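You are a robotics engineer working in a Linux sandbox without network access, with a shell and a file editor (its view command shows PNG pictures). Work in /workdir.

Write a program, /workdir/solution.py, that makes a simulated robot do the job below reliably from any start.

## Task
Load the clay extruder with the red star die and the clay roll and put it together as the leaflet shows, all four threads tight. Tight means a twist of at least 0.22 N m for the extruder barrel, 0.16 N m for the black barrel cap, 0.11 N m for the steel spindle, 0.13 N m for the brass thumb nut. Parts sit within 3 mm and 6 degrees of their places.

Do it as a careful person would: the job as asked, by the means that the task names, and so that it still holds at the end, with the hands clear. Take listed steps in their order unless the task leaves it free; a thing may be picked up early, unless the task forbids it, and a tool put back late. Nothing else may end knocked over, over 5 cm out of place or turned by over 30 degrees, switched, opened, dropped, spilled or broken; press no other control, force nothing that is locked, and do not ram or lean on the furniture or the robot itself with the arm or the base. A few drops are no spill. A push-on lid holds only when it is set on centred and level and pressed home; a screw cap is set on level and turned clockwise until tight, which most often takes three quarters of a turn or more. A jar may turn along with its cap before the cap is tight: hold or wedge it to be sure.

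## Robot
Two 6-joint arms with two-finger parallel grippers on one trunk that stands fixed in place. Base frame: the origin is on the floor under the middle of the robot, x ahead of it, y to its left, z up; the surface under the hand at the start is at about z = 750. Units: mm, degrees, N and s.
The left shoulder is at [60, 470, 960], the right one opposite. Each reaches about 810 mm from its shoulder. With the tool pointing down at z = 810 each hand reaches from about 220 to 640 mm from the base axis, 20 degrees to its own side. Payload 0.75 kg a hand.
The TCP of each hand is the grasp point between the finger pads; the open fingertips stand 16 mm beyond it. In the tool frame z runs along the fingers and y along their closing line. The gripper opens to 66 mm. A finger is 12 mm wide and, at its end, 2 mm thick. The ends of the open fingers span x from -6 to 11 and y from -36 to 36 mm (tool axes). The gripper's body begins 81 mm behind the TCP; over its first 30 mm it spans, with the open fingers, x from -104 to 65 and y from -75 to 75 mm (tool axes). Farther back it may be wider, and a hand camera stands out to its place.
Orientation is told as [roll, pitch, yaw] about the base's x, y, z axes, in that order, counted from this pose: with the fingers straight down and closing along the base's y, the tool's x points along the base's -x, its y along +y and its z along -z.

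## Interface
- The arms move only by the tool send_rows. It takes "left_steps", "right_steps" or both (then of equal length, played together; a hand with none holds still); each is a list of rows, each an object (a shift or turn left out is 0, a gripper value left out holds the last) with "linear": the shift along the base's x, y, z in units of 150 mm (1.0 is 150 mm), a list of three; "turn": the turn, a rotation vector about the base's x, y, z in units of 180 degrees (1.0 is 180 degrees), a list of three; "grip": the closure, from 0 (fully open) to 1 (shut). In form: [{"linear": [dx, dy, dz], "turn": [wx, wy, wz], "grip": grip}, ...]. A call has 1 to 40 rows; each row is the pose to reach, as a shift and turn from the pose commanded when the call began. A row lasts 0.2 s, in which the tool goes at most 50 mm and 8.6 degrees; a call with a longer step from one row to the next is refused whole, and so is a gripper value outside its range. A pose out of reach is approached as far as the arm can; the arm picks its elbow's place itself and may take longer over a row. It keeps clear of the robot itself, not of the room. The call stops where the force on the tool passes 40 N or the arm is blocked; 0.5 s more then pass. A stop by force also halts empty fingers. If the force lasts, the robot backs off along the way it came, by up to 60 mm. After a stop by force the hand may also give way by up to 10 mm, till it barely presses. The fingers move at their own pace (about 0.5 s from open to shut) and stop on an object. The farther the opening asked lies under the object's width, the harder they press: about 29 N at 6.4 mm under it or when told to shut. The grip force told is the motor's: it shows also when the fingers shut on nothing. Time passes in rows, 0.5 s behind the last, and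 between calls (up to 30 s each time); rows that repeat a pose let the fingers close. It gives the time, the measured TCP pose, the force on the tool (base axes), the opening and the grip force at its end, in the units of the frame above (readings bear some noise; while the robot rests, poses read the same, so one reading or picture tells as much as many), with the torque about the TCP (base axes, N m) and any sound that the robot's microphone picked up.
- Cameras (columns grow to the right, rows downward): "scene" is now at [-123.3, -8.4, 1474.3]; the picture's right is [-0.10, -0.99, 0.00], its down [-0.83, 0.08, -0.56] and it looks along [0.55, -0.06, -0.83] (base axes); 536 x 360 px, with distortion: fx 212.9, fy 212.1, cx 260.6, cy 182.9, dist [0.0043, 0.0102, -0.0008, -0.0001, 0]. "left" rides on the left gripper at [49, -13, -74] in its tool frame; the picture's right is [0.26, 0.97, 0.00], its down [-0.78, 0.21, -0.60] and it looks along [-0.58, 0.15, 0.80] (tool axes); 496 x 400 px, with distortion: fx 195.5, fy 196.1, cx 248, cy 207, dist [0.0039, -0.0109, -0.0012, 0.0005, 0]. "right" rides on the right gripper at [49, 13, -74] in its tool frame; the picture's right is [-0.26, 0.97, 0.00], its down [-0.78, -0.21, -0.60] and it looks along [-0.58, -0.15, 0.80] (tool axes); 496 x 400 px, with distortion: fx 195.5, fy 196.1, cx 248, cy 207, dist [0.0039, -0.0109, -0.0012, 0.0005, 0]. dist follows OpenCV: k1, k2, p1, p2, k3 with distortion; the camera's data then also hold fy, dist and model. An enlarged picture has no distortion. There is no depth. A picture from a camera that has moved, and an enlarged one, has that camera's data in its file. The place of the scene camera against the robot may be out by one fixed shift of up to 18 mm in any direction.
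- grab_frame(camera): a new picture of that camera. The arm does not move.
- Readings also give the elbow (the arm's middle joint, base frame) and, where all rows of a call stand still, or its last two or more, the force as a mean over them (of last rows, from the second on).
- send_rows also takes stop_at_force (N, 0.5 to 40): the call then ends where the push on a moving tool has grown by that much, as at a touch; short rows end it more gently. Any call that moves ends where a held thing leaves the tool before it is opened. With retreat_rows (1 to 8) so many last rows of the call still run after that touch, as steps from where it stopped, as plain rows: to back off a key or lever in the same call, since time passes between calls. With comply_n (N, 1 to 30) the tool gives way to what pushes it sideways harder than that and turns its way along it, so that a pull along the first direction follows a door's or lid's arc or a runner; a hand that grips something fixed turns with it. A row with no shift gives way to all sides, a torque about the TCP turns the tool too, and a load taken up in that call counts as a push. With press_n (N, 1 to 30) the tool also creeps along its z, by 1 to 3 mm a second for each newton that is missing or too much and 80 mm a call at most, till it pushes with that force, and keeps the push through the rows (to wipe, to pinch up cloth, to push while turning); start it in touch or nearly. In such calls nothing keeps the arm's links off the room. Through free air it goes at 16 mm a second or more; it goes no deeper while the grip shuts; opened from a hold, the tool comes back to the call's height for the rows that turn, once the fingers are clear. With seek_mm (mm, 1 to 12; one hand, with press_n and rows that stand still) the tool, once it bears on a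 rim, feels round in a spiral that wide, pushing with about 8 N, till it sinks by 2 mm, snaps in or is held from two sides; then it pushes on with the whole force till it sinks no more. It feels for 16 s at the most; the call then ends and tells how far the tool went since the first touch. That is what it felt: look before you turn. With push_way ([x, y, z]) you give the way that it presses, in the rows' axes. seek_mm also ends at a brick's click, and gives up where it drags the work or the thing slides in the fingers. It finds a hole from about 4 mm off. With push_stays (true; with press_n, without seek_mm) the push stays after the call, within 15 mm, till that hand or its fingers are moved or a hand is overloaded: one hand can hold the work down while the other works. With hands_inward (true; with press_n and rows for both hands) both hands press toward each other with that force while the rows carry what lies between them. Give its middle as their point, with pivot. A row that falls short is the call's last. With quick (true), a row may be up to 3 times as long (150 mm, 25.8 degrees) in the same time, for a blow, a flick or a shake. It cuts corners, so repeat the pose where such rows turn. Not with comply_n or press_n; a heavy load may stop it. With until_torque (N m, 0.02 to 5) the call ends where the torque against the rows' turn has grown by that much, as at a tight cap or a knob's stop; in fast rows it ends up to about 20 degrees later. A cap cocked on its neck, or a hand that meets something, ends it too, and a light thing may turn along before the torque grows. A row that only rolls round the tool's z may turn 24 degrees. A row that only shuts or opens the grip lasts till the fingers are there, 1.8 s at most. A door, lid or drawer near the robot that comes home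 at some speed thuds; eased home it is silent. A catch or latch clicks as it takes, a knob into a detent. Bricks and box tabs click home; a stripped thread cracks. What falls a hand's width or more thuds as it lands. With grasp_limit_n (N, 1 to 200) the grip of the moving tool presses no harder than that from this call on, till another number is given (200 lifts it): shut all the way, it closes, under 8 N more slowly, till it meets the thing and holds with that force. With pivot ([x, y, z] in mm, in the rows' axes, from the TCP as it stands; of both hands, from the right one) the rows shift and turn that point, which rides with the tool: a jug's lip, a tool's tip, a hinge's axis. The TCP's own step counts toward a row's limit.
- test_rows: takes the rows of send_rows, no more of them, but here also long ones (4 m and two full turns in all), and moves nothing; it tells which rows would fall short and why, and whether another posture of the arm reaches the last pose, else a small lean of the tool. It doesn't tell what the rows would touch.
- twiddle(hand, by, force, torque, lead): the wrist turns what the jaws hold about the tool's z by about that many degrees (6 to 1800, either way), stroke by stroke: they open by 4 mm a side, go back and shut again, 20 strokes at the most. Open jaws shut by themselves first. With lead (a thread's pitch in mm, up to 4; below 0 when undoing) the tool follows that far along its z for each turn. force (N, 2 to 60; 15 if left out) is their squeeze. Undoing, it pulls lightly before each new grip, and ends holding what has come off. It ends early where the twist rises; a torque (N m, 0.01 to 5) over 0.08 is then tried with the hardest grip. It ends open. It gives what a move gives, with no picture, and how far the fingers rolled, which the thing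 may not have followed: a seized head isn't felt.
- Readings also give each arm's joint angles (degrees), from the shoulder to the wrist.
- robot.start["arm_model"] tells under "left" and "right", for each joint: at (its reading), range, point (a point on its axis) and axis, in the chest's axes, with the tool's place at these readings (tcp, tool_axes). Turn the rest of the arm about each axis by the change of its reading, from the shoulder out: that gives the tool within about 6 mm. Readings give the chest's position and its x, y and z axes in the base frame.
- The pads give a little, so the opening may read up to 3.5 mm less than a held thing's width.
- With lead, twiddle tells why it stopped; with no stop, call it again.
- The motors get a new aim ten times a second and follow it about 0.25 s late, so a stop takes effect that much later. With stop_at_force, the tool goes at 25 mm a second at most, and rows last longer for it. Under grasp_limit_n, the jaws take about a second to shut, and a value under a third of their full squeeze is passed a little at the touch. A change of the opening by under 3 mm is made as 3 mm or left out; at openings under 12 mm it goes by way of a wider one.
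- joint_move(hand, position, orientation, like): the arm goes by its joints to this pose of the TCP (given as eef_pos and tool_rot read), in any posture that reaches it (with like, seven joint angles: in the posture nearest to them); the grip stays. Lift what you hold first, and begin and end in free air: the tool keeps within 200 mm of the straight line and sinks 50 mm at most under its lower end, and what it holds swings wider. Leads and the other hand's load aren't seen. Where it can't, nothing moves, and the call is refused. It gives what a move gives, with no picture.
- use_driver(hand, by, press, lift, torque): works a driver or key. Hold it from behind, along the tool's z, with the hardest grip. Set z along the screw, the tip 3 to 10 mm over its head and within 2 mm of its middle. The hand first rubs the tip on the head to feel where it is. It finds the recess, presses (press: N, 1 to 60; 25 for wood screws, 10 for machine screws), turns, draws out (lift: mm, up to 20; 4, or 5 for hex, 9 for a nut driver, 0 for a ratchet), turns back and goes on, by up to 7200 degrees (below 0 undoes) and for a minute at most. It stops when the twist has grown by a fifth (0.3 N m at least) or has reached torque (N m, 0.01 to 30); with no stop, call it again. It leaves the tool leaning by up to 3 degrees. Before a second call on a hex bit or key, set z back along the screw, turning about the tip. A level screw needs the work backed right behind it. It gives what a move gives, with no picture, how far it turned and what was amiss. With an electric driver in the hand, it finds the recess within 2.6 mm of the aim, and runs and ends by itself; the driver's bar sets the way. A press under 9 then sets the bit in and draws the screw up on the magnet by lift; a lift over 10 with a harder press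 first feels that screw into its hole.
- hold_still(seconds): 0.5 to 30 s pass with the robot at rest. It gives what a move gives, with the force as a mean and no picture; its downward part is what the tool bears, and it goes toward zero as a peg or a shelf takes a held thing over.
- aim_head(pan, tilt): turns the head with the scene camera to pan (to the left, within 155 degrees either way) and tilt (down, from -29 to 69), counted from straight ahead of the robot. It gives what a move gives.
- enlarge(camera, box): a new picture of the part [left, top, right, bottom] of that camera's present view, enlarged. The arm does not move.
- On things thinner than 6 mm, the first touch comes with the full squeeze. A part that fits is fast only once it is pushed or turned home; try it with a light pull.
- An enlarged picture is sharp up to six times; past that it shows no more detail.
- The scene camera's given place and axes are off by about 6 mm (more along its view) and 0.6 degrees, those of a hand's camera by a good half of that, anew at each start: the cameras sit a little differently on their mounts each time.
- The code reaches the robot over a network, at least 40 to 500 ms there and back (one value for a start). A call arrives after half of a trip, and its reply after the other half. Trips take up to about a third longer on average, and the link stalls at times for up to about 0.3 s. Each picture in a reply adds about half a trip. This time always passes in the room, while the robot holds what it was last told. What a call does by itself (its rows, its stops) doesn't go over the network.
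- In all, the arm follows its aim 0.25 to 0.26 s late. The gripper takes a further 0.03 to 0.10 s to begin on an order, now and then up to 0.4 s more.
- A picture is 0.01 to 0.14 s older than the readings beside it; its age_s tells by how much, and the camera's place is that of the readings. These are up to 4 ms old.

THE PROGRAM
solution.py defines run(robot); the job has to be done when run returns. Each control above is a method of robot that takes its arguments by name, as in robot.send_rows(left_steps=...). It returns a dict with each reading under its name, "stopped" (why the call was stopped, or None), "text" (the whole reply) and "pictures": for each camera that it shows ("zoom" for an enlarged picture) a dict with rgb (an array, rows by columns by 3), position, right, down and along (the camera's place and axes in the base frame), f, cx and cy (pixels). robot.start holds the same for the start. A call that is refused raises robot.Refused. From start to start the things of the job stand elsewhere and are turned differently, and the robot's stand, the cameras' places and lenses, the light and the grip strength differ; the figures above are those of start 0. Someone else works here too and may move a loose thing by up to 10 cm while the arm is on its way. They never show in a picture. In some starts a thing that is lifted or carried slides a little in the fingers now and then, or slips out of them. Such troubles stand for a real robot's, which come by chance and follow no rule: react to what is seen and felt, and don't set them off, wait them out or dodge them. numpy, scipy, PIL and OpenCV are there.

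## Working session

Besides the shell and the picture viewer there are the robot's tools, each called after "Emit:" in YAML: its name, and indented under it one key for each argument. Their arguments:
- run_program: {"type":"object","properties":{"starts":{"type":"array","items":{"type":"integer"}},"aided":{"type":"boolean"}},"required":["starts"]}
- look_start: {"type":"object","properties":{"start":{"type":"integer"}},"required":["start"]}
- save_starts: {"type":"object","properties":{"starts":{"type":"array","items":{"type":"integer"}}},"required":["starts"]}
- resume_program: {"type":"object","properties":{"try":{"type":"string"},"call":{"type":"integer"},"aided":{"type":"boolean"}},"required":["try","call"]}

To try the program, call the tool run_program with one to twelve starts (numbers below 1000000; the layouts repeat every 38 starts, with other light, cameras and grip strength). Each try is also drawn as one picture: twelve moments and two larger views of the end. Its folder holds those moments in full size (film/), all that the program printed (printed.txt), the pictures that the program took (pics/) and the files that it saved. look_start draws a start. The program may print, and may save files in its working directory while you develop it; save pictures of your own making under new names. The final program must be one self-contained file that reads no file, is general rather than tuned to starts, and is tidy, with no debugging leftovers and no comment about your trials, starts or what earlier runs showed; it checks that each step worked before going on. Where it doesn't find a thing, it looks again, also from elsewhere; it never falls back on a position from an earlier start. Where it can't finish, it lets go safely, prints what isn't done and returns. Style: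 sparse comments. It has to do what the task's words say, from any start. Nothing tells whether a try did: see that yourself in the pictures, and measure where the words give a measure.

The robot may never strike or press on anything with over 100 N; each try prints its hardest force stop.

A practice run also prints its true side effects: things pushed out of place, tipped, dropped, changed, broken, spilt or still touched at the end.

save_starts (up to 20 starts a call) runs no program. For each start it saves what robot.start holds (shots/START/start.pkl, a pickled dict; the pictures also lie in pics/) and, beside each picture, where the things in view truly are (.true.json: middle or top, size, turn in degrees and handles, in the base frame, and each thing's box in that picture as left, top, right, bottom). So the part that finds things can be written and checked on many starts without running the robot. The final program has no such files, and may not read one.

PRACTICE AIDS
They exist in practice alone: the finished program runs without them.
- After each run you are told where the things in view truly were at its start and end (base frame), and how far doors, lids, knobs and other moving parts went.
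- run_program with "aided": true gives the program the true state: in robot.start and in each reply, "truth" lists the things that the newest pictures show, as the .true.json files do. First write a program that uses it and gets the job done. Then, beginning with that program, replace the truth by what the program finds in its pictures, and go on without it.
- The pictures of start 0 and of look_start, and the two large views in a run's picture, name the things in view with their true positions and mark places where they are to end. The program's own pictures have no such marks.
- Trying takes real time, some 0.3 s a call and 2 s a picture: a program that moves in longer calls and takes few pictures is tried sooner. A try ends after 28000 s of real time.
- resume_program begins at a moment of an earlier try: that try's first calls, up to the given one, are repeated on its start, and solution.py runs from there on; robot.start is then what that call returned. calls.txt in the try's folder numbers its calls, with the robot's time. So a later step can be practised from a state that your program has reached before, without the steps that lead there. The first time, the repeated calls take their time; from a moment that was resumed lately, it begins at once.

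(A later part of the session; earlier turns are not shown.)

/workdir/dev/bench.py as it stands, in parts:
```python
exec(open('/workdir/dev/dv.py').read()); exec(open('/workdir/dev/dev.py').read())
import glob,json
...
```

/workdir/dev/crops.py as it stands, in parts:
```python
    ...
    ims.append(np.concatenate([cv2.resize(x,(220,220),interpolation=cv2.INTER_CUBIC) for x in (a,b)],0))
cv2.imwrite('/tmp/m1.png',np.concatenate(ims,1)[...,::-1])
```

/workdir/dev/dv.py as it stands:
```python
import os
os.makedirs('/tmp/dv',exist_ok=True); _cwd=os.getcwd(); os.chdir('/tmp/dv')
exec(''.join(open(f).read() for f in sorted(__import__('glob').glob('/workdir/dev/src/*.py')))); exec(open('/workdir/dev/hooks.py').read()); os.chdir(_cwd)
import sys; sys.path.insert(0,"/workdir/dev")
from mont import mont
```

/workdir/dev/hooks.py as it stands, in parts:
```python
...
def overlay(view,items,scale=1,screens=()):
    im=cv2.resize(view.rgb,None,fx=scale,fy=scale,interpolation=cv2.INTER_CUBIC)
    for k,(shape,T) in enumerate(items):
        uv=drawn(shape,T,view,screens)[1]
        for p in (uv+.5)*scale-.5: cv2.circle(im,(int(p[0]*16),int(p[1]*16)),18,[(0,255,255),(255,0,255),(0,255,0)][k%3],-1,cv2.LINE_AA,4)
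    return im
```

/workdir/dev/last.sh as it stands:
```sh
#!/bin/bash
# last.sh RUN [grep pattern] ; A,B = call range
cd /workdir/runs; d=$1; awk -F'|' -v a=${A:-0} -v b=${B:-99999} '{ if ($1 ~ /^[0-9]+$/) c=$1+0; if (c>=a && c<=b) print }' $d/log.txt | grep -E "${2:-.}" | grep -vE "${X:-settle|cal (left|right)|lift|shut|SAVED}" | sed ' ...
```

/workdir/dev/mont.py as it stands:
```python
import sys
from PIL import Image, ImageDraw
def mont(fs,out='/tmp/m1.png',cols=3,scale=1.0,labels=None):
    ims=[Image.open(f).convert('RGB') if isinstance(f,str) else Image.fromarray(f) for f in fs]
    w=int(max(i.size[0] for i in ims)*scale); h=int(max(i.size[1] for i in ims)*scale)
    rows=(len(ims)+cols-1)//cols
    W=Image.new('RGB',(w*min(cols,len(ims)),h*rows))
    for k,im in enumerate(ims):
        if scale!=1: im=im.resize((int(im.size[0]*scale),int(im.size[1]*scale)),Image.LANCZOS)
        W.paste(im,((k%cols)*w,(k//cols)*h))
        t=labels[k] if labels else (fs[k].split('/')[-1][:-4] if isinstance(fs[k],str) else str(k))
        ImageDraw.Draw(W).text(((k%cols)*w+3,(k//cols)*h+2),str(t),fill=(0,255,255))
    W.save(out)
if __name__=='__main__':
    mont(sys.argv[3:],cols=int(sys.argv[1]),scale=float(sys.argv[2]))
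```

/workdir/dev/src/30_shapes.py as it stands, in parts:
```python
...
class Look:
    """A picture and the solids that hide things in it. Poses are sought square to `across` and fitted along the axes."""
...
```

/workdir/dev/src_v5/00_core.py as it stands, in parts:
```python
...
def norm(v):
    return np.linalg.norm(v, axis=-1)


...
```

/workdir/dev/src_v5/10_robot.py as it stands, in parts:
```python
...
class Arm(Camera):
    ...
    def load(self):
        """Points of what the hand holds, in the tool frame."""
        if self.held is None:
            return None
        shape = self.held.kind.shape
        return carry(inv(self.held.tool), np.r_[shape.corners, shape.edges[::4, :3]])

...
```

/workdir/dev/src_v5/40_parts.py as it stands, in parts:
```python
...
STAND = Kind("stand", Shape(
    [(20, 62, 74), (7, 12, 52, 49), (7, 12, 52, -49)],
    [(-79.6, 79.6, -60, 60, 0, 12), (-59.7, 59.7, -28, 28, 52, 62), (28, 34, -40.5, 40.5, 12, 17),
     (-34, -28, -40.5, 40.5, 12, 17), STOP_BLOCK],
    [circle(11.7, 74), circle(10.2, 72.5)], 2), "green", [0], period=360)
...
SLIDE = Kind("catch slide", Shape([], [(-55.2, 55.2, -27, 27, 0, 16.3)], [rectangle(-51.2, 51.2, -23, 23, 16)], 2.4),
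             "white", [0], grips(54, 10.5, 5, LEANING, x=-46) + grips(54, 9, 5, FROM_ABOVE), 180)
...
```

```bash
cd /workdir/runs; for d in 035_start*; do echo "== $d"; grep -E "TROUBLE|stopped" $d/log.txt | sed 's/TROUBLE //; s/ Trouble$//; s/the commanded pose is now the measured one//' | cut -c1-130; done
```

```text
== 035_start0
363|432 the barrel cap is not where it was fetch/pick/sight
516|653 the spindle is not where it should be screw/find_axis
878|1230 the catch slide is not seated inspect
909|1256 the fingers missed the catch slide fetch/pick
934|1279 the stand faces the other way fetch/find_rails
959|1298 the stand faces the other way fetch/find_rails
987|1320 the catch slide is not where it was fetch/pick/sight
== 035_start10
99|134 the red star die is not where it was fetch/pick/sight
== 035_start13
== 035_start16
364|663 the clay roll does not go in put_in
651|1125 the spindle cannot be put in place as it is held put_in/bring/placing
1070|2025 the catch slide is not seated inspect
1144|2119 the catch slide is not seated inspect
1219|2216 the catch slide is not seated inspect
1296|2315 the catch slide is not seated inspect
1315|2341 the stand faces the other way fetch/find_rails
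1496|2644 the catch slide does not go in put_in
1535|2694 the stand faces the other way fetch/find_rails
1613|2789 the catch slide is not seated inspect
1691|2890 the catch slide is not seated inspect
== 035_start17
348|448 the piston cannot be put in place as it is held put_in/bring/placing
669|974 the spindle does not go in put_in
== 035_start18
186|316 the red star die does not go in put_in
325|591 the red star die does not go in put_in
1147|2015 the catch slide is not seated inspect
1190|2061 the catch slide cannot be put in place as it is held put_in/bring/placing
1288|2175 the catch slide is not seated inspect
1449|2383 the catch slide does not go in put_in
1639|2622 the catch slide is not seated inspect
1721|2707 the catch slide is not seated inspect
1867|2905 the catch slide does not go in put_in
1973|3024 the catch slide is not seated inspect
2052|3109 the catch slide is not seated inspect
== 035_start19
918|1488 the catch slide is not seated inspect
949|1517 the fingers missed the catch slide fetch/pick
977|1546 the catch slide is not where it was fetch/pick/sight
1157|1691 the catch slide is not seated inspect
1186|1720 the fingers missed the catch slide fetch/pick
1214|1747 the catch slide is not where it was fetch/pick/sight
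1238|1757 the catch slide is not seated inspect
1266|1789 the fingers missed the catch slide fetch/pick
1295|1820 the catch slide is not where it was fetch/pick/sight
== 035_start4
198|402 the red star die does not go in put_in
== 035_start5
99|119 the red star die is not where it was fetch/pick/sight
210|218 the barrel is not in the fingers as it should be put_in/bring/check_hold
   # 575 send_rows stopped: stopped in row 5 (right hand): the held thing left the tool; 
575|686 the right arm: stopped in row 5 (right hand): the held thing left the tool;  fetch/pick/lift/back_off/follow/check
940|1282 the catch slide is not seated inspect
1014|1344 the catch slide is not seated inspect
1086|1405 the catch slide is not seated inspect
== 035_start6
850|1203 the catch slide is not seated inspect
869|1214 the stand faces the other way fetch/find_rails
953|1311 the catch slide cannot be put in place as it is held put_in/bring/placing
990|1346 the stand faces the other way fetch/find_rails
== 035_start7
627|830 the thumb nut is not where it was fetch/pick/sight
868|1216 the catch slide is not seated inspect
900|1241 the fingers missed the catch slide fetch/pick
935|1270 the fingers missed the catch slide fetch/pick
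967|1298 the fingers missed the catch slide fetch/pick
1000|1326 the fingers missed the catch slide fetch/pick
1025|1346 the stand faces the other way fetch/find_rails
1059|1375 the fingers missed the catch slide fetch/pick
1084|1394 the stand faces the other way fetch/find_rails
1117|1421 the fingers missed the catch slide fetch/pick
== 035_start9
   # 158 send_rows stopped: stopped in row 6 (left hand): the held thing left the tool; 
158|193 the left arm: stopped in row 6 (left hand): the held thing left the tool;  fetch/pick/lift/back_off/follow/check
377|530 the clay roll does not go in put_in
487|669 the right arm cannot reach that far put_in/insert/line/line_path
   # 522 send_rows stopped: stopped in row 5 (right hand): the held thing left the tool; 
522|706 the right arm: stopped in row 5 (right hand): the held thing left the tool;  fetch/pick/lift/back_off/follow/check
   # 586 hold_still stopped: stopped (right hand): the force on the tool passed its limit at 40 N (the readings are from after the
587|782 the barrel is not where it should be put_in/bring/find_axis
   # 588 hold_still stopped: stopped (right hand): the force on the tool passed its limit at 40 N (the readings are from after the
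   # 592 send_rows stopped: stopped in row 4 (right hand): the arm was blocked; 
   # 595 send_rows stopped: stopped in row 4 (right hand): the arm was blocked; 
595|791 the right arm: stopped in row 4 (right hand): the arm was blocked;  free_hands/let_go/back_off/follow/check
   # 598 send_rows stopped: stopped in row 5 (right hand): the force on the tool passed its limit at 40 N (the readings are from a
598|794 the right arm: stopped in row 5 (right hand): the force on the tool passed its limit at 40 N (the readings are from after 
   # 601 send_rows stopped: stopped in row 4 (right hand): the arm was blocked; 
601|798 the right arm: stopped in row 4 (right hand): the arm was blocked;  free_hands/let_go/back_off/follow/check
   # 604 send_rows stopped: stopped in row 5 (right hand): the force on the tool passed its limit at 40 N (the readings are from a
604|802 the right arm: stopped in row 5 (right hand): the force on the tool passed its limit at 40 N (the readings are from after 
   # 607 send_rows stopped: stopped in row 5 (right hand): the arm was blocked; 
607|805 the right arm: stopped in row 5 (right hand): the arm was blocked;  free_hands/let_go/back_off/follow/check
   # 610 joint_move stopped: stopped (right hand): the arm was blocked; 
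610|809 the right arm: stopped (right hand): the arm was blocked;  free_hands/park/go/swing/check
```

```bash
cd /workdir/runs; for k in "red star die" "barrel " "clay roll" piston "barrel cap" spindle "handle bar" "thumb nut" "catch slide"; do echo "== $k absent: $(grep -h "absent $k" 035_start*/log.txt | grep -v "^.*absent barrel cap.*XX" | awk '{printf "%s ", $NF}')"; echo "   present: $(grep -h "inspect $k" 035_start*/log.txt | sed 's/.*inspect [a-z ]*//; s/T(.*//; s/unseen//; s/ \+/ /g; s/\[ /[/; s/ \]/]/; s/\(\.[0-9]\)[0-9]\([] ]\)/\1\2/2g' | tr '\n' ';' | cut -c1-700)"; done
```

```text
== red star die absent: 0.63 0.68 0.69 0.61 0.63 0.64 0.65 0.69 0.63 0.73 0.58 0.66 
   present: 0.97 [0.4 -0.0 -0.4] ;0.98 [-0.7 -0.0 1.4] ;0.97 [0.5 -0.0 0.4] ;0.91 [0.3 -3.2 3.2] ;0.97 [0.6 -0.7 0.0] ;1.0 [-0.1 -0.28 0.0] ;0.98 [0.2 0.2 1.8] ;1.0 [0.21 2.0 0.7] ;0.97 [0.4 -0.0 -0.4] ;1.0 [0.55 -0.0 -0.0] ;0.97 [0.5 0.9 0.0] ;0.97 [0.4 -0.0 -0.3] ;
== barrel  absent: 0.4 0.27 0.33 0.19 0.43 0.28 0.32 0.21 0.31 0.23 0.28 0.18 0.42 0.3 0.43 0.32 0.29 0.16 0.25 0.22 0.33 0.33 0.32 
   present: 0.98 [-0.0 2.9 -0.0] ;0.98 [0.0 0.1 1.7] ;0.96 [0.3 1.7 -1.8] ;0.96 [-0.0 -2.8 2.1] ;0.98 [0.2 3.0 -0.4] ;1.0 [-0.11 0.2 1.3] ;0.97 [0.0 3.2 -0.1] ;0.98 [0.1 -0.8 0.2] ;0.87 [-0.0 0.3 -0.3] ;0.95 [-0.0 -0.2 -0.5] ;0.99 [2.2 0.2 0.1] ;0.96 [-0.1 -0.0 -0.4] ;0.98 [0.1 0.0 -0.2] ;0.98 [0.0 -0.0 -0.6] ;0.96 [0.0 2.0 0.5] ;0.99 [0.1 1.8 0.1] ;0.98 [-0.1 -1.3 -1.5] ;1.0 [-0.05 -1.6 -1.4] ;0.98 [-0.1 1.8 -1.8] ;0.98 [0.0 -0.1 -0.4] ;0.95 [0.4 -1.4 -1.7] ;0.93 [-0.1 0.8 0.0] ;0.97 [-0.3 3.4 -0.6] ;
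== clay roll absent: 1.0 1.0 1.0 1.0 1.0 0.98 1.0 1.0 0.97 1.0 1.0 1.0 
   present: 1.0 [0. 0. 0.] ;1.0 [0. 0. 0.] ;1.0 [0. 0. 0.] ;1.0 [0. 0. 0.] ;1.0 [0. 0. 0.] ;1.0 [0. 0. 0.] ;1.0 [-0. 0. 0.] ;1.0 [0. 0. 0.] ;1.0 [0. -0. 0.] ;1.0 [-0. 0. 0.] ;1.0 [-0. -0. 0.] ;
== piston absent: 0.0 0.0 0.0 0.0 0.0 0.0 0.0 0.0 0.0 0.0 0.0 
   present: 1.0 [0. 0. 0.] ;1.0 [-0. -0. 0.] ;1.0 [0. 0. -0.] ;1.0 [0. 0. 0.] ;1.0 [0. 0. -0.] ;0.56 [0. 0. 0.] ;1.0 [0. 0. 0.] ;1.0 [0. -0. 0.] ;1.0 [-0. 0. 0.] ;1.0 [0. 0. 0.] ;1.0 [-0. 0. -0.] ;
== barrel cap absent: 0.27 0.19 0.28 0.21 0.23 0.18 0.3 0.32 0.16 0.22 0.33 
   present: 0.98 [0.0 0.1 1.7] ;0.96 [-0.0 -2.8 2.1] ;1.0 [-0.11 0.2 1.3] ;0.98 [0.1 -0.8 0.2] ;0.95 [-0.0 -0.2 -0.5] ;0.96 [-0.1 -0.0 -0.4] ;0.98 [0.0 -0.0 -0.6] ;0.99 [0.1 1.8 0.1] ;1.0 [-0.05 -1.6 -1.4] ;0.98 [0.0 -0.1 -0.4] ;0.93 [-0.1 0.8 0.0] ;
== spindle absent: 0.34 0.3 0.36 0.39 0.32 0.36 0.28 0.41 0.25 0.31 0.46 
   present: 0.92 [0.0 -0.0 -1.2] ;0.84 [0.4 2.8 -1.7] ;0.89 [1.2 -2.4 0.9] ;0.86 [0.5 0.9 -2.0] ;0.92 [0.9 -0.2 -2.3] ;0.9 [-0.37 1. -1.9] ;0.9 [0.03 -0.0 -1.2] ;0.92 [-0.4 0.8 0.0] ;0.85 [0.0 -0.0 -1.3] ;0.84 [1.4 -2.4 1.0] ;0.88 [-0.9 1.3 -0.0] ;
== handle bar absent: 0.5 0.43 0.62 0.42 0.41 0.38 0.5 0.6 0.51 0.36 0.45 
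   present: 0.94 [-0.6 -0.9 0.5] ;0.73 [-0.3 -0.8 1.8] ;0.87 [-0.9 2.4 -2.8] ;0.77 [-1.2 0.0 0.5] ;0.73 [0.0 0.7 -2.1] ;0.76 [0.7 -1.5 0.8] ;0.87 [-0.0 -0.0 0.3] ;0.78 [0.4 -1.0 0.9] ;0.86 [0.3 -0.2 0.4] ;0.89 [0.4 -0.8 1.6] ;0.68 [-0.2 -0.2 -0.3] ;
== thumb nut absent: 0.39 0.46 0.4 0.41 0.34 0.21 0.37 0.37 0.41 0.2 0.45 
   present: 0.94 [-0.0 0.1 1.1] ;0.95 [-0.0 0.1 1.0] ;1.0 [-1.38 2.5 -0.9] ;0.93 [-0.7 -2. 0.7] ;1.0 [0.43 1.3 -2.1] ;1.0 [-0.13 -0.0 -0.5] ;1.0 [-1.48 2.5 -1.0] ;1.0 [0.16 0.2 1.] ;0.92 [0.8 1.3 -1.7] ;0.95 [0.2 0.0 -0.9] ;0.93 [0.8 -2.4 -1.1] ;
== catch slide absent: 0.62 0.58 0.7 0.66 0.69 0.71 0.7 0.68 0.59 0.64 0.69 
   present: 0.74 [-12.0 0.4 -0.0] ;0.81 [-0.9 -0.4 0.0] ;0.76 [-2.1 1.1 0.] ;0.66 [0.2 0.4 0.] ;0.79 [3.4 -1.0 0.0] ;0.7 [2.96 -3.0 0.] ;0.79 [2.9 -0.9 0.0] ;0.78 [2.6 -2.7 0.0] ;0.79 [2.6 -2.4 0.0] ;0.84 [-3.3 -1.5 -0.0] ;0.93 [-0.3 0.2 0.0] ;0.86 [-13.2 1.5 -0.0] ;0.72 [-2.6 -0.8 0.0] ;0.93 [-13.0 1.9 -0.0] ;0.9 [-13.73 1.4 -0.0] ;0.86 [-13.1 -1.2 -0.0] ;0.96 [-2.7 1.9 -0.0] ;0.93 [-14.9 1.5 -0.0] ;0.78 [-15.7 4.1 -0.1] ;0.85 [-14.9 4. -0.1] ;1.0 [0.04 -0.7 0.0] ;0.91 [-3.1 -1.2 -0.] ;0.88 [-3.4 -1.3 0.] ;0.81 [-3.6 -1.3 -0.0] ;0.81 [1.0 0.3 0.0] ;0.88 [-2.6 1.1 0.0] ;0.81 [-0.2 -1.1 0.0] ;0.74 [12.0 -0.0 0.0] ;
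```

```bash
cd /workdir/dev; cat > lk.py <<'E'
exec(open('/workdir/dev/dv.py').read()); exec(open('/workdir/dev/dev.py').read())
import glob,collections,re
note=lambda *a:None
def dumps(pat='035_*',kind=None):
    for f in sorted(glob.glob(f'/workdir/runs/{pat}/v*.pkl')):
        if kind is None or glob.glob(f[:-4]+'_'+kind+'.jpg'): yield f
def short(f): p=f.split('/'); return p[-2].replace('_start','s')[3:]+'v'+p[-1][1:4]
def path(n,run='035'): s,v=n[1:].split('v'); return f'/workdir/runs/{run}_start{s}/v{int(v):03d}.pkl'
class D:
    def __init__(s,f):
        s.f=f; s.name=short(f); s.view,s.screens,s.kind,s.by,s.across,s.axes,s.finds,s.places=load(f); s.look=Look(s.view,s.screens,s.across,s.axes)
        s.support,s.T=max([f[4:] for f in s.finds],key=first) if s.finds else (0,None)
def show(items,cols=5,scale=0.6,out='/tmp/m1.png'):
    """items: (view,[(shape,T)],screens,label)"""
    ims=[]
    for v,it,sc,label in items:
        im=overlay(v,it,screens=sc)[...,::-1].copy()
        im=cv2.resize(im,(int(496*scale),int(496*scale*items[0][0].size[1]/items[0][0].size[0])),interpolation=cv2.INTER_AREA)
        cv2.putText(im,label,(3,13),0,0.42,(0,0,0),3); cv2.putText(im,label,(3,13),0,0.42,(255,255,255),1); ims.append(im)
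    while len(ims)%cols: ims.append(0*ims[0])
    cv2.imwrite(out,np.vstack([np.hstack(ims[i:i+cols]) for i in range(0,len(ims),cols)]))
E
cat > /tmp/q.py <<'E'
exec(open('/workdir/dev/lk.py').read())
ims=[];seen=collections.Counter()
for f in dumps(kind='slide'):
    d=D(f)
    if d.by!='seen_in_place' or SLIDE not in d.places or norm(d.places[SLIDE][:2,3]-d.places[STAND][:2,3])>45: continue
    k=d.name.split('v')[0]; seen[k]+=1
    if seen[k]==1: ims.append((d.view,[(SLIDE.shape,d.T)],d.screens,f"{d.name} {d.support:.2f}"))
show(ims,4,0.8)
E
python3 /tmp/q.py; for s in 0 5 7 16 19; do echo == $s; W=140 N=7 ./last.sh 035_start$s "slide [0-9]+ |inspect catch"; done
```

```text
== 0
851|1210 slide 4 3.7 [-0.9 -21.7 13.] [2. 8.5 -5.2] T(-18,-1) z12-28 yaw-83 tilt0
853|1212 slide 8 6.9 [-1.0 -18.6 12.7] [1.5 8.5 -5.7] T(-15,-1) z12-28 yaw-83 tilt0
855|1215 slide 12 7.8 [-1.5 -17.7 12.6] [-0.4 11. -2.] T(-15,-1) z12-28 yaw-84 tilt0
857|1218 slide 16 8.2 [-1.8 -17.4 12.6] [-3.8 5.9 -0.8] T(-14,0) z12-28 yaw-84 tilt1
878|1230 inspect catch slide 0.7 [-12.0 0.4 -0.0] T(-14,0) z12-28 yaw-84 tilt0
1010|1326 inspect catch slide 0.8 [-0.9 -0.4 0.0] T(-15,-4) z12-28 yaw-75 tilt0
== 5
913|1262 slide 4 2.4 [-0.0 -24.5 12.3] [-8. 9.7 6.5] T(-23,-1) z12-28 yaw-91 tilt0
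915|1264 slide 8 5.5 [0.0 -21.3 12.6] [-10.5 12.3 7.2] T(-20,-1) z12-28 yaw-91 tilt0
917|1267 slide 12 11.6 [0.0 -15.3 12.4] [-10.7 12.7 6.1] T(-15,-1) z12-28 yaw-91 tilt0
919|1269 slide 16 11.9 [0.2 -15.1 12.1] [-13.7 13. 5.8] T(-15,-1) z12-28 yaw-91 tilt0
921|1272 slide 20 12.5 [0.7 -14.6 11.9] [-19.5 19.4 11.3] T(-15,-2) z12-28 yaw-90 tilt0
940|1282 inspect catch slide 0.9 [-3.1 -1.2 -0.] T(-15,-1) z12-28 yaw-90 tilt0
987|1323 slide 4 3.9 [-0.2 -23.0 12.2] [-5.3 5.8 5.5] T(-23,0) z12-29 yaw-90 tilt1
== 7
847|1202 slide 4 -0.9 [0.6 -26.2 16.4] [-0.4 -2.7 4.6] T(38,-9) z12-29 yaw-103 tilt1
868|1216 inspect catch slide 0.7 [12.0 -0.0 0.0] T(38,-9) z12-28 yaw-103 tilt0
== 16
1043|1996 slide 4 3.4 [-0.9 -23.3 12.0] [-8.8 11. 3.5] T(-25,1) z12-28 yaw87 tilt0
1045|1999 slide 8 8.6 [-0.8 -18.3 12.2] [-10.2 13.1 4.3] T(-20,1) z12-28 yaw87 tilt0
1047|2003 slide 12 11.7 [-0.6 -15.2 11.9] [-10.8 12.5 5.1] T(-17,1) z12-28 yaw87 tilt0
1049|2006 slide 16 13.9 [0.9 -13.0 12.3] [-14. 15.2 4.9] T(-15,-1) z12-29 yaw87 tilt0
1051|2009 slide 20 14.2 [1.2 -12.8 11.8] [-16.5 16.4 7.9] T(-14,-1) z12-29 yaw87 tilt1
1070|2025 inspect catch slide 0.7 [3.4 -1.0 0.0] T(-14,-1) z12-28 yaw87 tilt0
1120|2096 slide 4 2.8 [0.3 -24.0 11.2] [-8.5 11.1 5.] T(-20,0) z12-29 yaw87 tilt0
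== 19
891|1464 slide 4 3.6 [-0.4 -23.2 11.9] [7.5 13.3 -5.] T(-24,0) z12-28 yaw-90 tilt0
893|1467 slide 8 7.7 [-0.8 -19.1 11.9] [3.7 7.3 -3.9] T(-20,1) z12-28 yaw-90 tilt0
895|1469 slide 12 11.3 [-1.5 -15.5 11.8] [8.6 14.2 -5.5] T(-16,1) z12-28 yaw-90 tilt0
897|1472 slide 16 13.3 [-1.9 -13.6 11.8] [0.3 2.1 -4.2] T(-14,2) z12-28 yaw-90 tilt0
899|1475 slide 20 13.5 [-2.2 -13.5 11.4] [3. 11.6 -0.6] T(-14,2) z12-28 yaw-90 tilt0
918|1488 inspect catch slide 0.9 [-14.9 1.5 -0.0] T(-15,2) z12-28 yaw-90 tilt0
1131|1670 slide 4 4.3 [-0.2 -22.6 9.9] [-2.9 -2. 5.] T(-21,-3) z12-28 yaw-80 tilt0
```

View /tmp/m1.png

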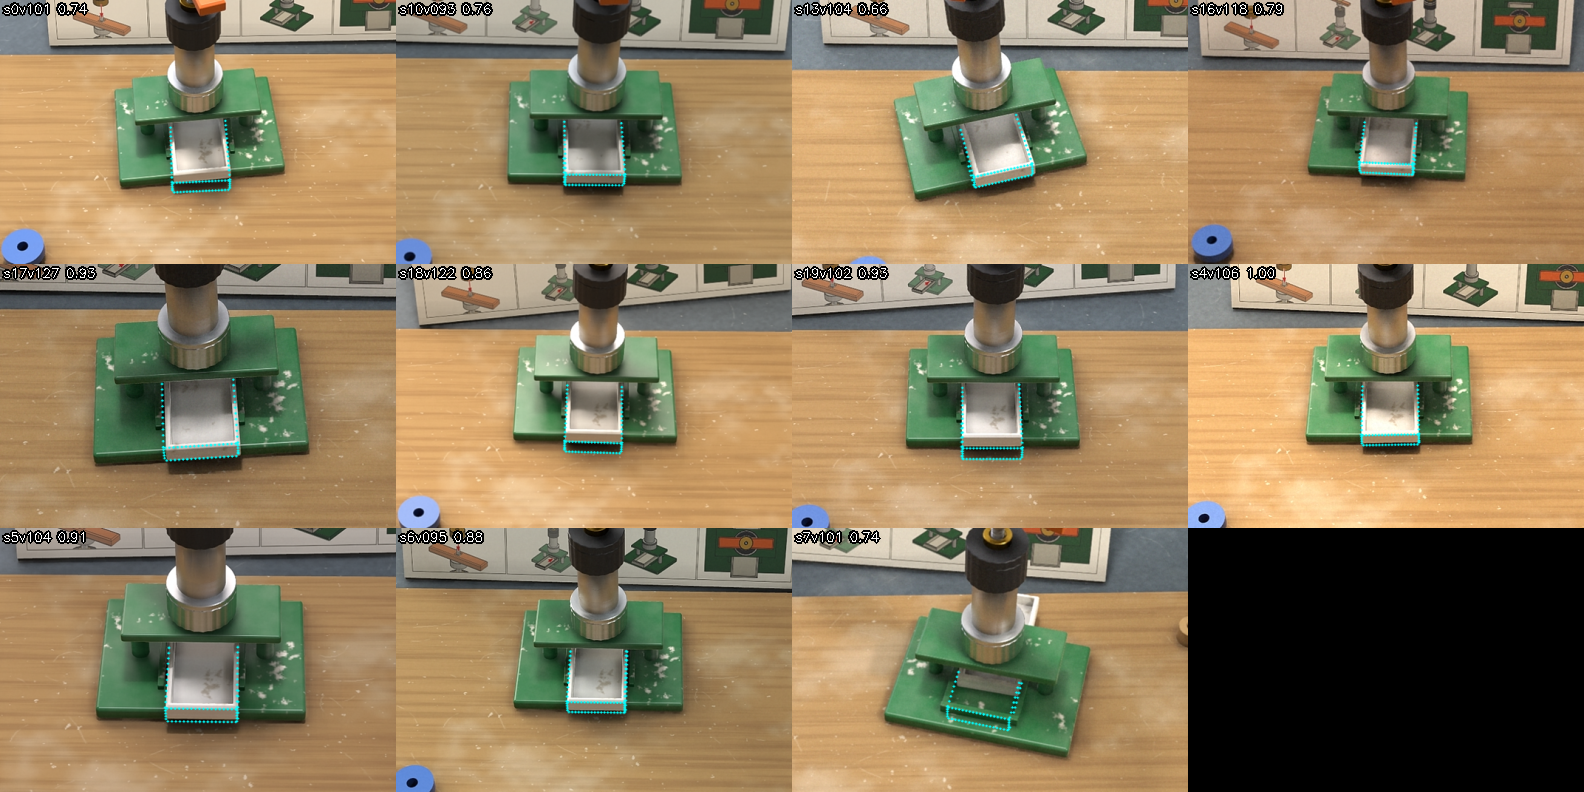

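```bash
cd /workdir; ls; ls dev dev/src; wc -l dev/src/*; cat dev/src/00_core.py dev/src/10_robot.py
```

```text
dev
pics
runs
shots
solution.py
start0
dev:
an4.py
base0.py
bench.py
build.py
crops.py
det.py
dev.py
dims.py
ds.py
dv.py
ed.py
exp.py
exp2.py
exp3.py
fit0.py
hooks.py
kin.py
ksim.py
last.sh
lib.py
lk.py
loc0.py
looks_0.pkl
looks_1.pkl
low.py
meas.py
mkb.py
mont.py
ortho0.py
par.sh
pic.sh
rl.py
rls.py
s000.pkl
s001.pkl
s002.pkl
s003.pkl
s004.pkl
s005.pkl
s006.pkl
s007.pkl
s008.pkl
s009.pkl
s010.pkl
s011.pkl
s012.pkl
s013.pkl
s014.pkl
s015.pkl
s016.pkl
s017.pkl
s018.pkl
sim.py
sq.py
src
src_v1
src_v2
src_v3
src_v4_before
src_v5
sup.py
t1.py
t10.py
t11.py
t12.py
t13.py
t14.py
t15.py
t2.py
t3.py
t4.py
t5.py
t6.py
t7.py
t8.py
t9.py
v000_survey.jpg
v001_survey.jpg
v002_survey.jpg
v003_survey.jpg
v004_survey.jpg
v005_survey.jpg
v006_survey.jpg
v007_survey.jpg
v008_survey.jpg
v009_survey.jpg
v010_survey.jpg
v011_survey.jpg
v012_survey.jpg
v013_survey.jpg
v014_survey.jpg
v015_survey.jpg
v016_survey.jpg
v017_survey.jpg
v018_survey.jpg

dev/src:
00_core.py
10_robot.py
20_board.py
30_shapes.py
40_parts.py
50_room.py
60_survey.py
70_hands.py
80_job.py
   160 dev/src/00_core.py
   313 dev/src/10_robot.py
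   184 dev/src/20_board.py
   264 dev/src/30_shapes.py
    96 dev/src/40_parts.py
   175 dev/src/50_room.py
   147 dev/src/60_survey.py
   399 dev/src/70_hands.py
   434 dev/src/80_job.py
  2172 total
"""Loads and assembles the clay extruder. Lengths are in mm, angles in degrees."""
import contextlib
import copy
import itertools

import cv2
import numpy as np
from scipy.ndimage import gaussian_filter1d
from scipy.optimize import least_squares
from scipy.sparse.csgraph import dijkstra
from scipy.spatial import ConvexHull
from scipy.spatial.transform import Rotation

TABLE_Z, BOARD_Z = 750.0, 760.0
BOARD_HALF = np.array([160.0, 400.0])
UP = np.array([0.0, 0.0, 1.0])


class Trouble(Exception):
    """A step did not work."""


def retrying(action, arguments):
    """Calls the action with one argument after the other till it works."""
    for argument in arguments:
        try:
            return action(argument)
        except (Trouble, ValueError, IndexError) as trouble:
            note("TROUBLE", trouble)
            last = trouble
    raise Trouble(last)


def first(pair):
    return pair[0]


# ---------------------------------------------------------------- geometry

def pose(at=(0, 0, 0), turn=(0, 0, 0)):
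    T = np.eye(4)
    T[:3, :3] = cv2.Rodrigues(np.radians(np.array(turn, float)))[0]
    T[:3, 3] = at
    return T


def shift(x=0.0, y=0.0, z=0.0):
    return pose((x, y, z))


def spin(axis, angle):
    """Turn about the x (0), y (1) or z (2) axis; the angle may be an array."""
    a = np.radians(angle)
    T = np.zeros(np.shape(a) + (4, 4))
    i, j = (axis + 1) % 3, (axis + 2) % 3
    T[..., 3, 3] = T[..., axis, axis] = 1
    T[..., i, i] = T[..., j, j] = np.cos(a)
    T[..., j, i] = np.sin(a)
    T[..., i, j] = -np.sin(a)
    return T


def inv(T):
    return np.linalg.inv(T)


def carry(T, points):
    return np.asarray(points, float) @ T[:3, :3].T + T[:3, 3]


def turn_between(A, B):
    return Rotation.from_matrix(B[:3, :3] @ A[:3, :3].T).as_rotvec(degrees=True)


def nudged(T, by=(0, 0, 0), turn=(0, 0, 0), about=None):
    """T turned about a point (its own origin by default) and shifted, in base axes."""
    about = T[:3, 3] if about is None else np.asarray(about, float)
    return pose(about + by, turn) @ pose(-about) @ T


def norm(v):
    return np.linalg.norm(v, axis=-1)


def unit(v):
    return v / np.maximum(norm(v), 1e-9)[..., None]


def wrap(angle, period=360.0):
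    return (angle + period / 2) % period - period / 2


def angle_between(a, b):
    return np.degrees(np.arccos(np.clip(np.sum(unit(a) * unit(b), -1), -1, 1)))


def turn_onto(a, b):
    return unit(np.cross(a, b)) * angle_between(a, b)


def heading(v):
    return np.degrees(np.arctan2(v[1], v[0]))


# ---------------------------------------------------------------- arm kinematics

TOOL_DOWN = spin(1, 180.0)
UPPER, CRANK, FOREARM, HAND = 300.0, 60.0, 300.0, 199.6
JOINT_LOW = np.array([-175.0, -104, 2, -175, -105, -175])
JOINT_HIGH = np.array([175.0, 70, 178, 175, 126, 175])


def shoulder(side):
    return np.array([60.0, 470.0 * side, 960.0])


def links(side, q):
    """Frames at the shoulder, elbow, wrist and TCP."""
    q = np.moveaxis(np.asarray(q, float), -1, 0)
    upper = pose(shoulder(side)) @ spin(2, -side * q[0]) @ spin(1, q[1])
    elbow = upper @ shift(CRANK, 0, UPPER) @ spin(1, q[2])
    wrist = elbow @ shift(z=FOREARM) @ spin(2, -side * q[3]) @ spin(1, q[4])
    return upper, elbow, wrist, wrist @ spin(2, -side * q[5]) @ shift(z=HAND)


def forward(side, q):
    return links(side, q)[3]


def inverse(side, T):
    """Both wrist postures for each pose, shape (..., 2, 6); NaN where out of reach."""
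    d = T[..., :3, 3] - HAND * T[..., :3, 2] - shoulder(side)
    upper, crank = np.hypot(CRANK, UPPER), np.degrees(np.arctan2(CRANK, UPPER))
    cos = (norm(d) ** 2 - upper ** 2 - FOREARM ** 2) / (2 * upper * FOREARM)
    bend = np.arccos(np.clip(cos, -1, 1))
    swing = np.degrees(np.arctan2(d[..., 1], d[..., 0]))
    lean = np.degrees(np.arctan2(norm(d[..., :2]), d[..., 2])
                      - np.arctan2(FOREARM * np.sin(bend), upper + FOREARM * np.cos(bend)))
    bend = np.degrees(bend)
    M = spin(1, -lean - bend) @ spin(2, -swing) @ T
    roll = np.degrees(np.arctan2(M[..., 1, 2], M[..., 0, 2]))
    pitch = np.degrees(np.arccos(np.clip(M[..., 2, 2], -1, 1)))
    twist = np.degrees(np.arctan2(M[..., 2, 1], -M[..., 2, 0]))
    q = np.stack([np.stack([-side * swing, lean - crank, bend + crank, wrap(-side * roll + flip),
                            sign * pitch, wrap(-side * twist + flip)], -1)
                  for sign, flip in ((1, 0), (-1, 180))], -2)
    return np.where((np.abs(cos) <= 1)[..., None, None], q, np.nan)


def nearest_posture(side, T, near):
    both = near + wrap(inverse(side, T) - near)
    return both[np.argmin(np.abs(both - near).sum(-1))]


def droop(side, q):
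    """How far the joints give under the arm's own weight."""
    _, elbow, wrist, tool = links(side, q)
    out = unit((wrist[:3, 3] - shoulder(side)) * [1, 1, 0])
    e, w, t = ((T[:3, 3] - shoulder(side)) @ out for T in (elbow, wrist, tool @ shift(z=-120)))
    return np.array([0, 1.33 * (e + t) + 0.7 * w, 0.66 * (w - e) + 1.25 * (t - e), 0, 0, 0]) / 1000


# ---------------------------------------------------------------- robot

class Link:
    """Passes calls to the robot and keeps the newest readings."""

    def __init__(self, robot):
        self.robot = robot
        self.state = dict(robot.start)

    def call(self, name, **arguments):
        try:
            reply = getattr(self.robot, name)(**arguments)
        except self.robot.Refused as refusal:
            raise Trouble(f"{name} was refused: {refusal}") from refusal
        self.state.update(reply)
        return reply

    def shoot(self, camera, box=None):
        if box is None:
            return self.call("grab_frame", camera=camera)["pictures"][camera]
        return self.call("enlarge", camera=camera, box=[int(v) for v in box])["pictures"]["zoom"]


class View:
    """A picture with its lens and its place."""

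    def __init__(self, shot):
        self.rgb = np.ascontiguousarray(shot["rgb"][..., :3])
        self.size = np.array(self.rgb.shape[1::-1])
        self.focal = np.array([shot["f"], shot.get("fy", shot["f"])], float)
        self.centre = np.array([shot["cx"], shot["cy"]], float)
        self.dist = shot.get("dist")
        u, _, v = np.linalg.svd(np.stack([shot["right"], shot["down"], shot["along"]], 1))
        self.told = pose(shot["position"])
        self.told[:3, :3] = u @ v
        self.pose = self.told

    @property
    def eye(self):
        return self.pose[:3, 3]

    def project(self, points):
        d = (np.asarray(points, float) - self.eye) @ self.pose[:3, :3]
        xy = d[..., :2] / np.maximum(d[..., 2:], 1e-3)
        if self.dist is not None:
            k1, k2, p1, p2, k3 = self.dist
            x, y = np.moveaxis(np.clip(xy, -3, 3), -1, 0)
            r = x * x + y * y
            gain = r * (k1 + r * (k2 + r * k3))
            bent = np.stack([x * gain + 2 * p1 * x * y + p2 * (r + 2 * x * x),
                             y * gain + 2 * p2 * x * y + p1 * (r + 2 * y * y)], -1)
            xy = xy + bent * (r < 4)[..., None]
        return xy * self.focal + self.centre

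    def ray(self, uv):
        """The way that a pixel looks, leaving distortion aside."""
        return self.pose[:3, :3] @ np.r_[(uv - self.centre) / self.focal, 1]

    def margin(self, uv):
        return np.minimum(uv, self.size - 1 - uv).min(-1)

    def sample(self, uv, image=None):
        grid = np.clip(uv, -9, 9999).astype(np.float32)
        image = self.rgb if image is None else image
        return cv2.remap(image, grid[..., 0], grid[..., 1], cv2.INTER_LINEAR, borderMode=cv2.BORDER_REPLICATE)


class Camera:
    """Wide and enlarged pictures of one camera."""

    def __init__(self, link, name):
        self.link, self.name = link, name
        self.lens = View(link.robot.start["pictures"][name])

    def wide(self):
        self.lens = View(self.link.shoot(self.name))
        self.lens.pose = self.camera_now()
        return copy.copy(self.lens)

    def close_up(self, points, most=6.0):
        """An enlarged picture that takes in these points, or None if they are out of view."""
        self.lens.pose = self.camera_now()
        uv, size = self.lens.project(points), self.lens.size
        low, high = np.clip(uv.min(0), 0, size), np.clip(uv.max(0), 0, size)
        if (high - low).min() < 2:
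            return None
        half = size / 2 * np.clip(((high - low) / size).max(), 1 / most, 0.8)
        middle = np.clip((low + high) / 2, half, size - half)
        view = View(self.link.shoot(self.name, np.r_[middle - half, middle + half]))
        view.pose = self.camera_now()
        return view


class Head(Camera):
    def __init__(self, link):
        super().__init__(link, "scene")
        self.correction = np.eye(4)

    def camera_now(self):
        return self.correction @ self.lens.told


class Arm(Camera):
    """One arm with its camera. Poses and joint angles are true ones: the readings plus fitted errors."""

    LEAST_STEP = np.array([0.04, 0.06, 0.08, 0.03, 0.03, 0.1])
    FRICTION = np.array([0.25, 0.27, 0.17, 0.08, 0.08, 0.15])
    ERROR_SPREAD = np.array([2, 1, 1, 4, 4, 4, 0.4, 0.4, 0.4, 4, 4, 4, 12, 12, 5, 0.8])
    OPEN = 66.0

    def __init__(self, link, name):
        super().__init__(link, name)
        self.side = 1 if name == "left" else -1
        self.mount = inv(self.told_pose()) @ self.lens.told
        self.errors = np.zeros(16)
        self.sightings = []
        self.slack, self.bias = np.zeros(6), np.zeros(6)
        self.aim = self.told_pose()
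        self.held = None
        self.home = inverse(self.side, shift(300, 470 * self.side, 1040) @ TOOL_DOWN)[0]
        self.trail = [self.home]

    def reading(self, what):
        return np.array(self.link.state[f"{self.name}_{what}"], float)

    def told_pose(self):
        T = pose(self.reading("eef_pos"))
        T[:3, :3] = Rotation.from_euler("xyz", self.reading("tool_rot"), degrees=True).as_matrix()
        return T @ TOOL_DOWN

    def told_joints(self):
        near = np.delete(self.reading("joint angles"), 2)
        q = nearest_posture(self.side, self.told_pose(), near)
        return near if np.isnan(q).any() else q

    @property
    def joints(self):
        return self.told_joints() + self.errors[:6]

    @property
    def tool(self):
        return self.tool_at(self.joints)

    @property
    def width(self):
        return float(self.reading("gripper_width"))

    @property
    def parked(self):
        return np.abs(self.joints - self.home).max() < 8

    @property
    def carried(self):
        """The pose of what the hand holds."""
        return self.tool @ inv(self.held.tool)

    def load(self):
        """Points of what the hand holds, in the tool frame."""
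        if self.held is None:
            return None
        shape = self.held.kind.shape
        return carry(inv(self.held.tool), np.r_[shape.corners, shape.edges[::4, :3]])

    def base(self, errors=None):
        errors = self.errors if errors is None else errors
        return nudged(np.eye(4), errors[12:15], (0, 0, errors[15]), about=shoulder(self.side))

    def tool_at(self, q):
        return self.base() @ forward(self.side, q)

    def postures(self, T):
        return inverse(self.side, inv(self.base()) @ T)

    def posture_near(self, T, near):
        return nearest_posture(self.side, inv(self.base()) @ T, near)

    def camera_at(self, told_joints, errors):
        tool = self.base(errors) @ forward(self.side, told_joints + errors[:6])
        return tool @ nudged(self.mount, errors[9:12], errors[6:9])

    def camera_now(self):
        return self.camera_at(self.told_joints(), self.errors)

    def learn(self, seen, weight):
        """Fits joint offsets, camera mount and base shift to the places where the camera found itself."""
        self.sightings.append((self.told_joints(), seen, weight))
        joints, places, weights = (np.array(column) for column in zip(*self.sightings))

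        def misfit(errors):
            T = self.camera_at(joints, errors)
            turn = Rotation.from_matrix(places[:, :3, :3] @ T[:, :3, :3].transpose(0, 2, 1))
            gap = np.c_[turn.as_rotvec(degrees=True), places[:, :3, 3] - T[:, :3, 3]]
            return np.r_[np.einsum("nij,nj->ni", weights, gap).ravel(), errors / self.ERROR_SPREAD]

        self.errors = least_squares(misfit, self.errors, loss="soft_l1", f_scale=2.0).x

    def command(self, told, slack):
        """The joint commands under which the arm rests there, each joint led by its friction."""
        sag = droop(self.side, told)
        return told - sag + (self.FRICTION + 0.37 * np.abs(sag)) * slack + self.bias

    def strain(self):
        """How far each joint's command lies beyond the one that would just hold it where it is."""
        told = self.told_joints()
        return np.nan_to_num(nearest_posture(self.side, self.aim, told) - self.command(told, self.slack))

    def follow(self, path, **options):
        """Plays joint waypoints; a plain number among them is an opening for the fingers."""
        at, slack, last = self.told_joints(), np.zeros(6), self.aim
        rows = []
        for q in path:
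            if np.isscalar(q):
                rows += [(last, {"grip": float(np.clip(1 - q / self.OPEN, 0, 1))})] * 2
                continue
            q = q - self.errors[:6]
            moves = np.abs(q - at) > self.LEAST_STEP
            slack, at = np.where(moves, np.sign(q - at), slack), np.where(moves, q, at)
            T = forward(self.side, self.command(at, slack))
            gap, turn = T[:3, 3] - last[:3, 3], turn_between(last, T)
            count = int(max(norm(gap) / 45, norm(turn) / 8.4)) + 1
            rows += [(nudged(last, gap * k / count, turn * k / count), {}) for k in range(1, count + 1)]
            last, self.slack = T, slack
        for batch in np.array_split(np.arange(len(rows)), (len(rows) + 39) // 40):
            origin, self.aim = self.aim, rows[batch[-1]][0]
            steps = [{"linear": list((T[:3, 3] - origin[:3, 3]) / 150), "turn": list(turn_between(origin, T) / 180), **grip}
                     for T, grip in (rows[k] for k in batch)]
            self.check(self.link.call("send_rows", **{f"{self.name}_steps": steps}, **options))

    def check(self, reply):
        if reply["stopped"]:
            self.aim, self.slack = forward(self.side, self.command(self.told_joints(), 0)), np.zeros(6)
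            raise Trouble(f"the {self.name} arm: {reply['stopped']}")

    def relax(self):
        """Stops pushing on whatever the hand touches."""
        self.follow([self.joints] * 2)

    def line_path(self, T, q, step, about=None):
        """Joint waypoints that carry a point of the tool straight to where pose T puts it."""
        here = self.tool_at(q)
        about = np.zeros(3) if about is None else about
        start = carry(here, about)
        gap, turn = carry(T, about) - start, turn_between(here, T)
        count = int(np.ceil(max(norm(gap) / step, norm(turn) / 5, 1)))
        path = []
        for part in np.arange(1, count + 1) / count:
            q = self.posture_near(nudged(here, gap * part, turn * part, start), q)
            if np.isnan(q).any():
                raise Trouble(f"the {self.name} arm cannot reach that far")
            path.append(q)
        return path

    def line(self, T, step=20.0):
        self.follow(self.line_path(T, self.joints, step))

    def settle(self, T, within, tip=(0, 0, 0), upright=0.2):
        """Brings a point of the tool to its place by as few joints as will do; the height counts less."""
        scale = np.diag([1, 1, upright])
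        for _ in range(5):
            q = self.joints

            def gap(joints):
                now = self.tool_at(joints)
                return np.r_[scale @ (carry(T, tip) - carry(now, tip)), 0.7 * turn_between(now, T)]

            left = gap(q)
            if norm(left) < within:
                break
            J = np.array([left - gap(q + 0.1 * d) for d in np.eye(6)]).T / 0.1
            for free in ([3, 4, 5], [0, 3, 4, 5], [0, 2, 3, 4, 5], [0, 1, 2, 3, 4, 5]):
                A = J[:, free]
                step = np.zeros(6)
                step[free] = np.linalg.solve(A.T @ A + 0.01 * np.eye(len(free)), A.T @ left)
                if norm(left - J @ step) < 0.7 * within:
                    break
            count = int(np.ceil(max(norm(left[:3]) / 15, norm(left[3:]) / 3)))
            path = [q + step * k / count for k in range(1, count + 1)]
            self.follow(path + path[-1:])
            note("   settle", left[:3], step, self.joints - q, self.bias)
            self.bias = np.clip(self.bias + 0.3 * self.strain() * np.abs(self.slack), -0.8, 0.8)
        return norm(scale @ (carry(T, tip) - carry(self.tool, tip)))

    def swing(self, q, halvings=4):
        """Goes to a posture by the joints, in pieces if need be."""
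        start, told = self.told_joints(), q - self.errors[:6]
        where = forward(self.side, np.linspace(start, told, 13))[:, :3, 3]
        bulge = norm(where - np.linspace(where[0], where[-1], 13)).max()
        if not halvings or (bulge < 170 and where[:, 2].min() > where[[0, -1], 2].min() - 35):
            slack = np.where(np.abs(told - start) > 0.5, np.sign(told - start), 0)
            self.bias *= 0.7
            T = forward(self.side, self.command(told, slack)) @ TOOL_DOWN
            try:
                reply = self.link.call(
                    "joint_move", hand=self.name, position=list(T[:3, 3]), like=list(np.insert(told, 2, 0.0)),
                    orientation=list(Rotation.from_matrix(T[:3, :3]).as_euler("xyz", degrees=True)))
            except Trouble:
                if not halvings:
                    raise
            else:
                self.slack, self.aim = slack, T @ TOOL_DOWN
                return self.check(reply)
        between = (self.joints + q) / 2
        between[4] = np.copysign(max(abs(between[4]), 8), between[4])
        self.swing(between, halvings - 1)
        self.swing(q, halvings - 1)

    def grip(self, width, **options):
        self.follow([width], **options)

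    def rest(self, seconds=0.5):
        return self.link.call("hold_still", seconds=seconds)
```

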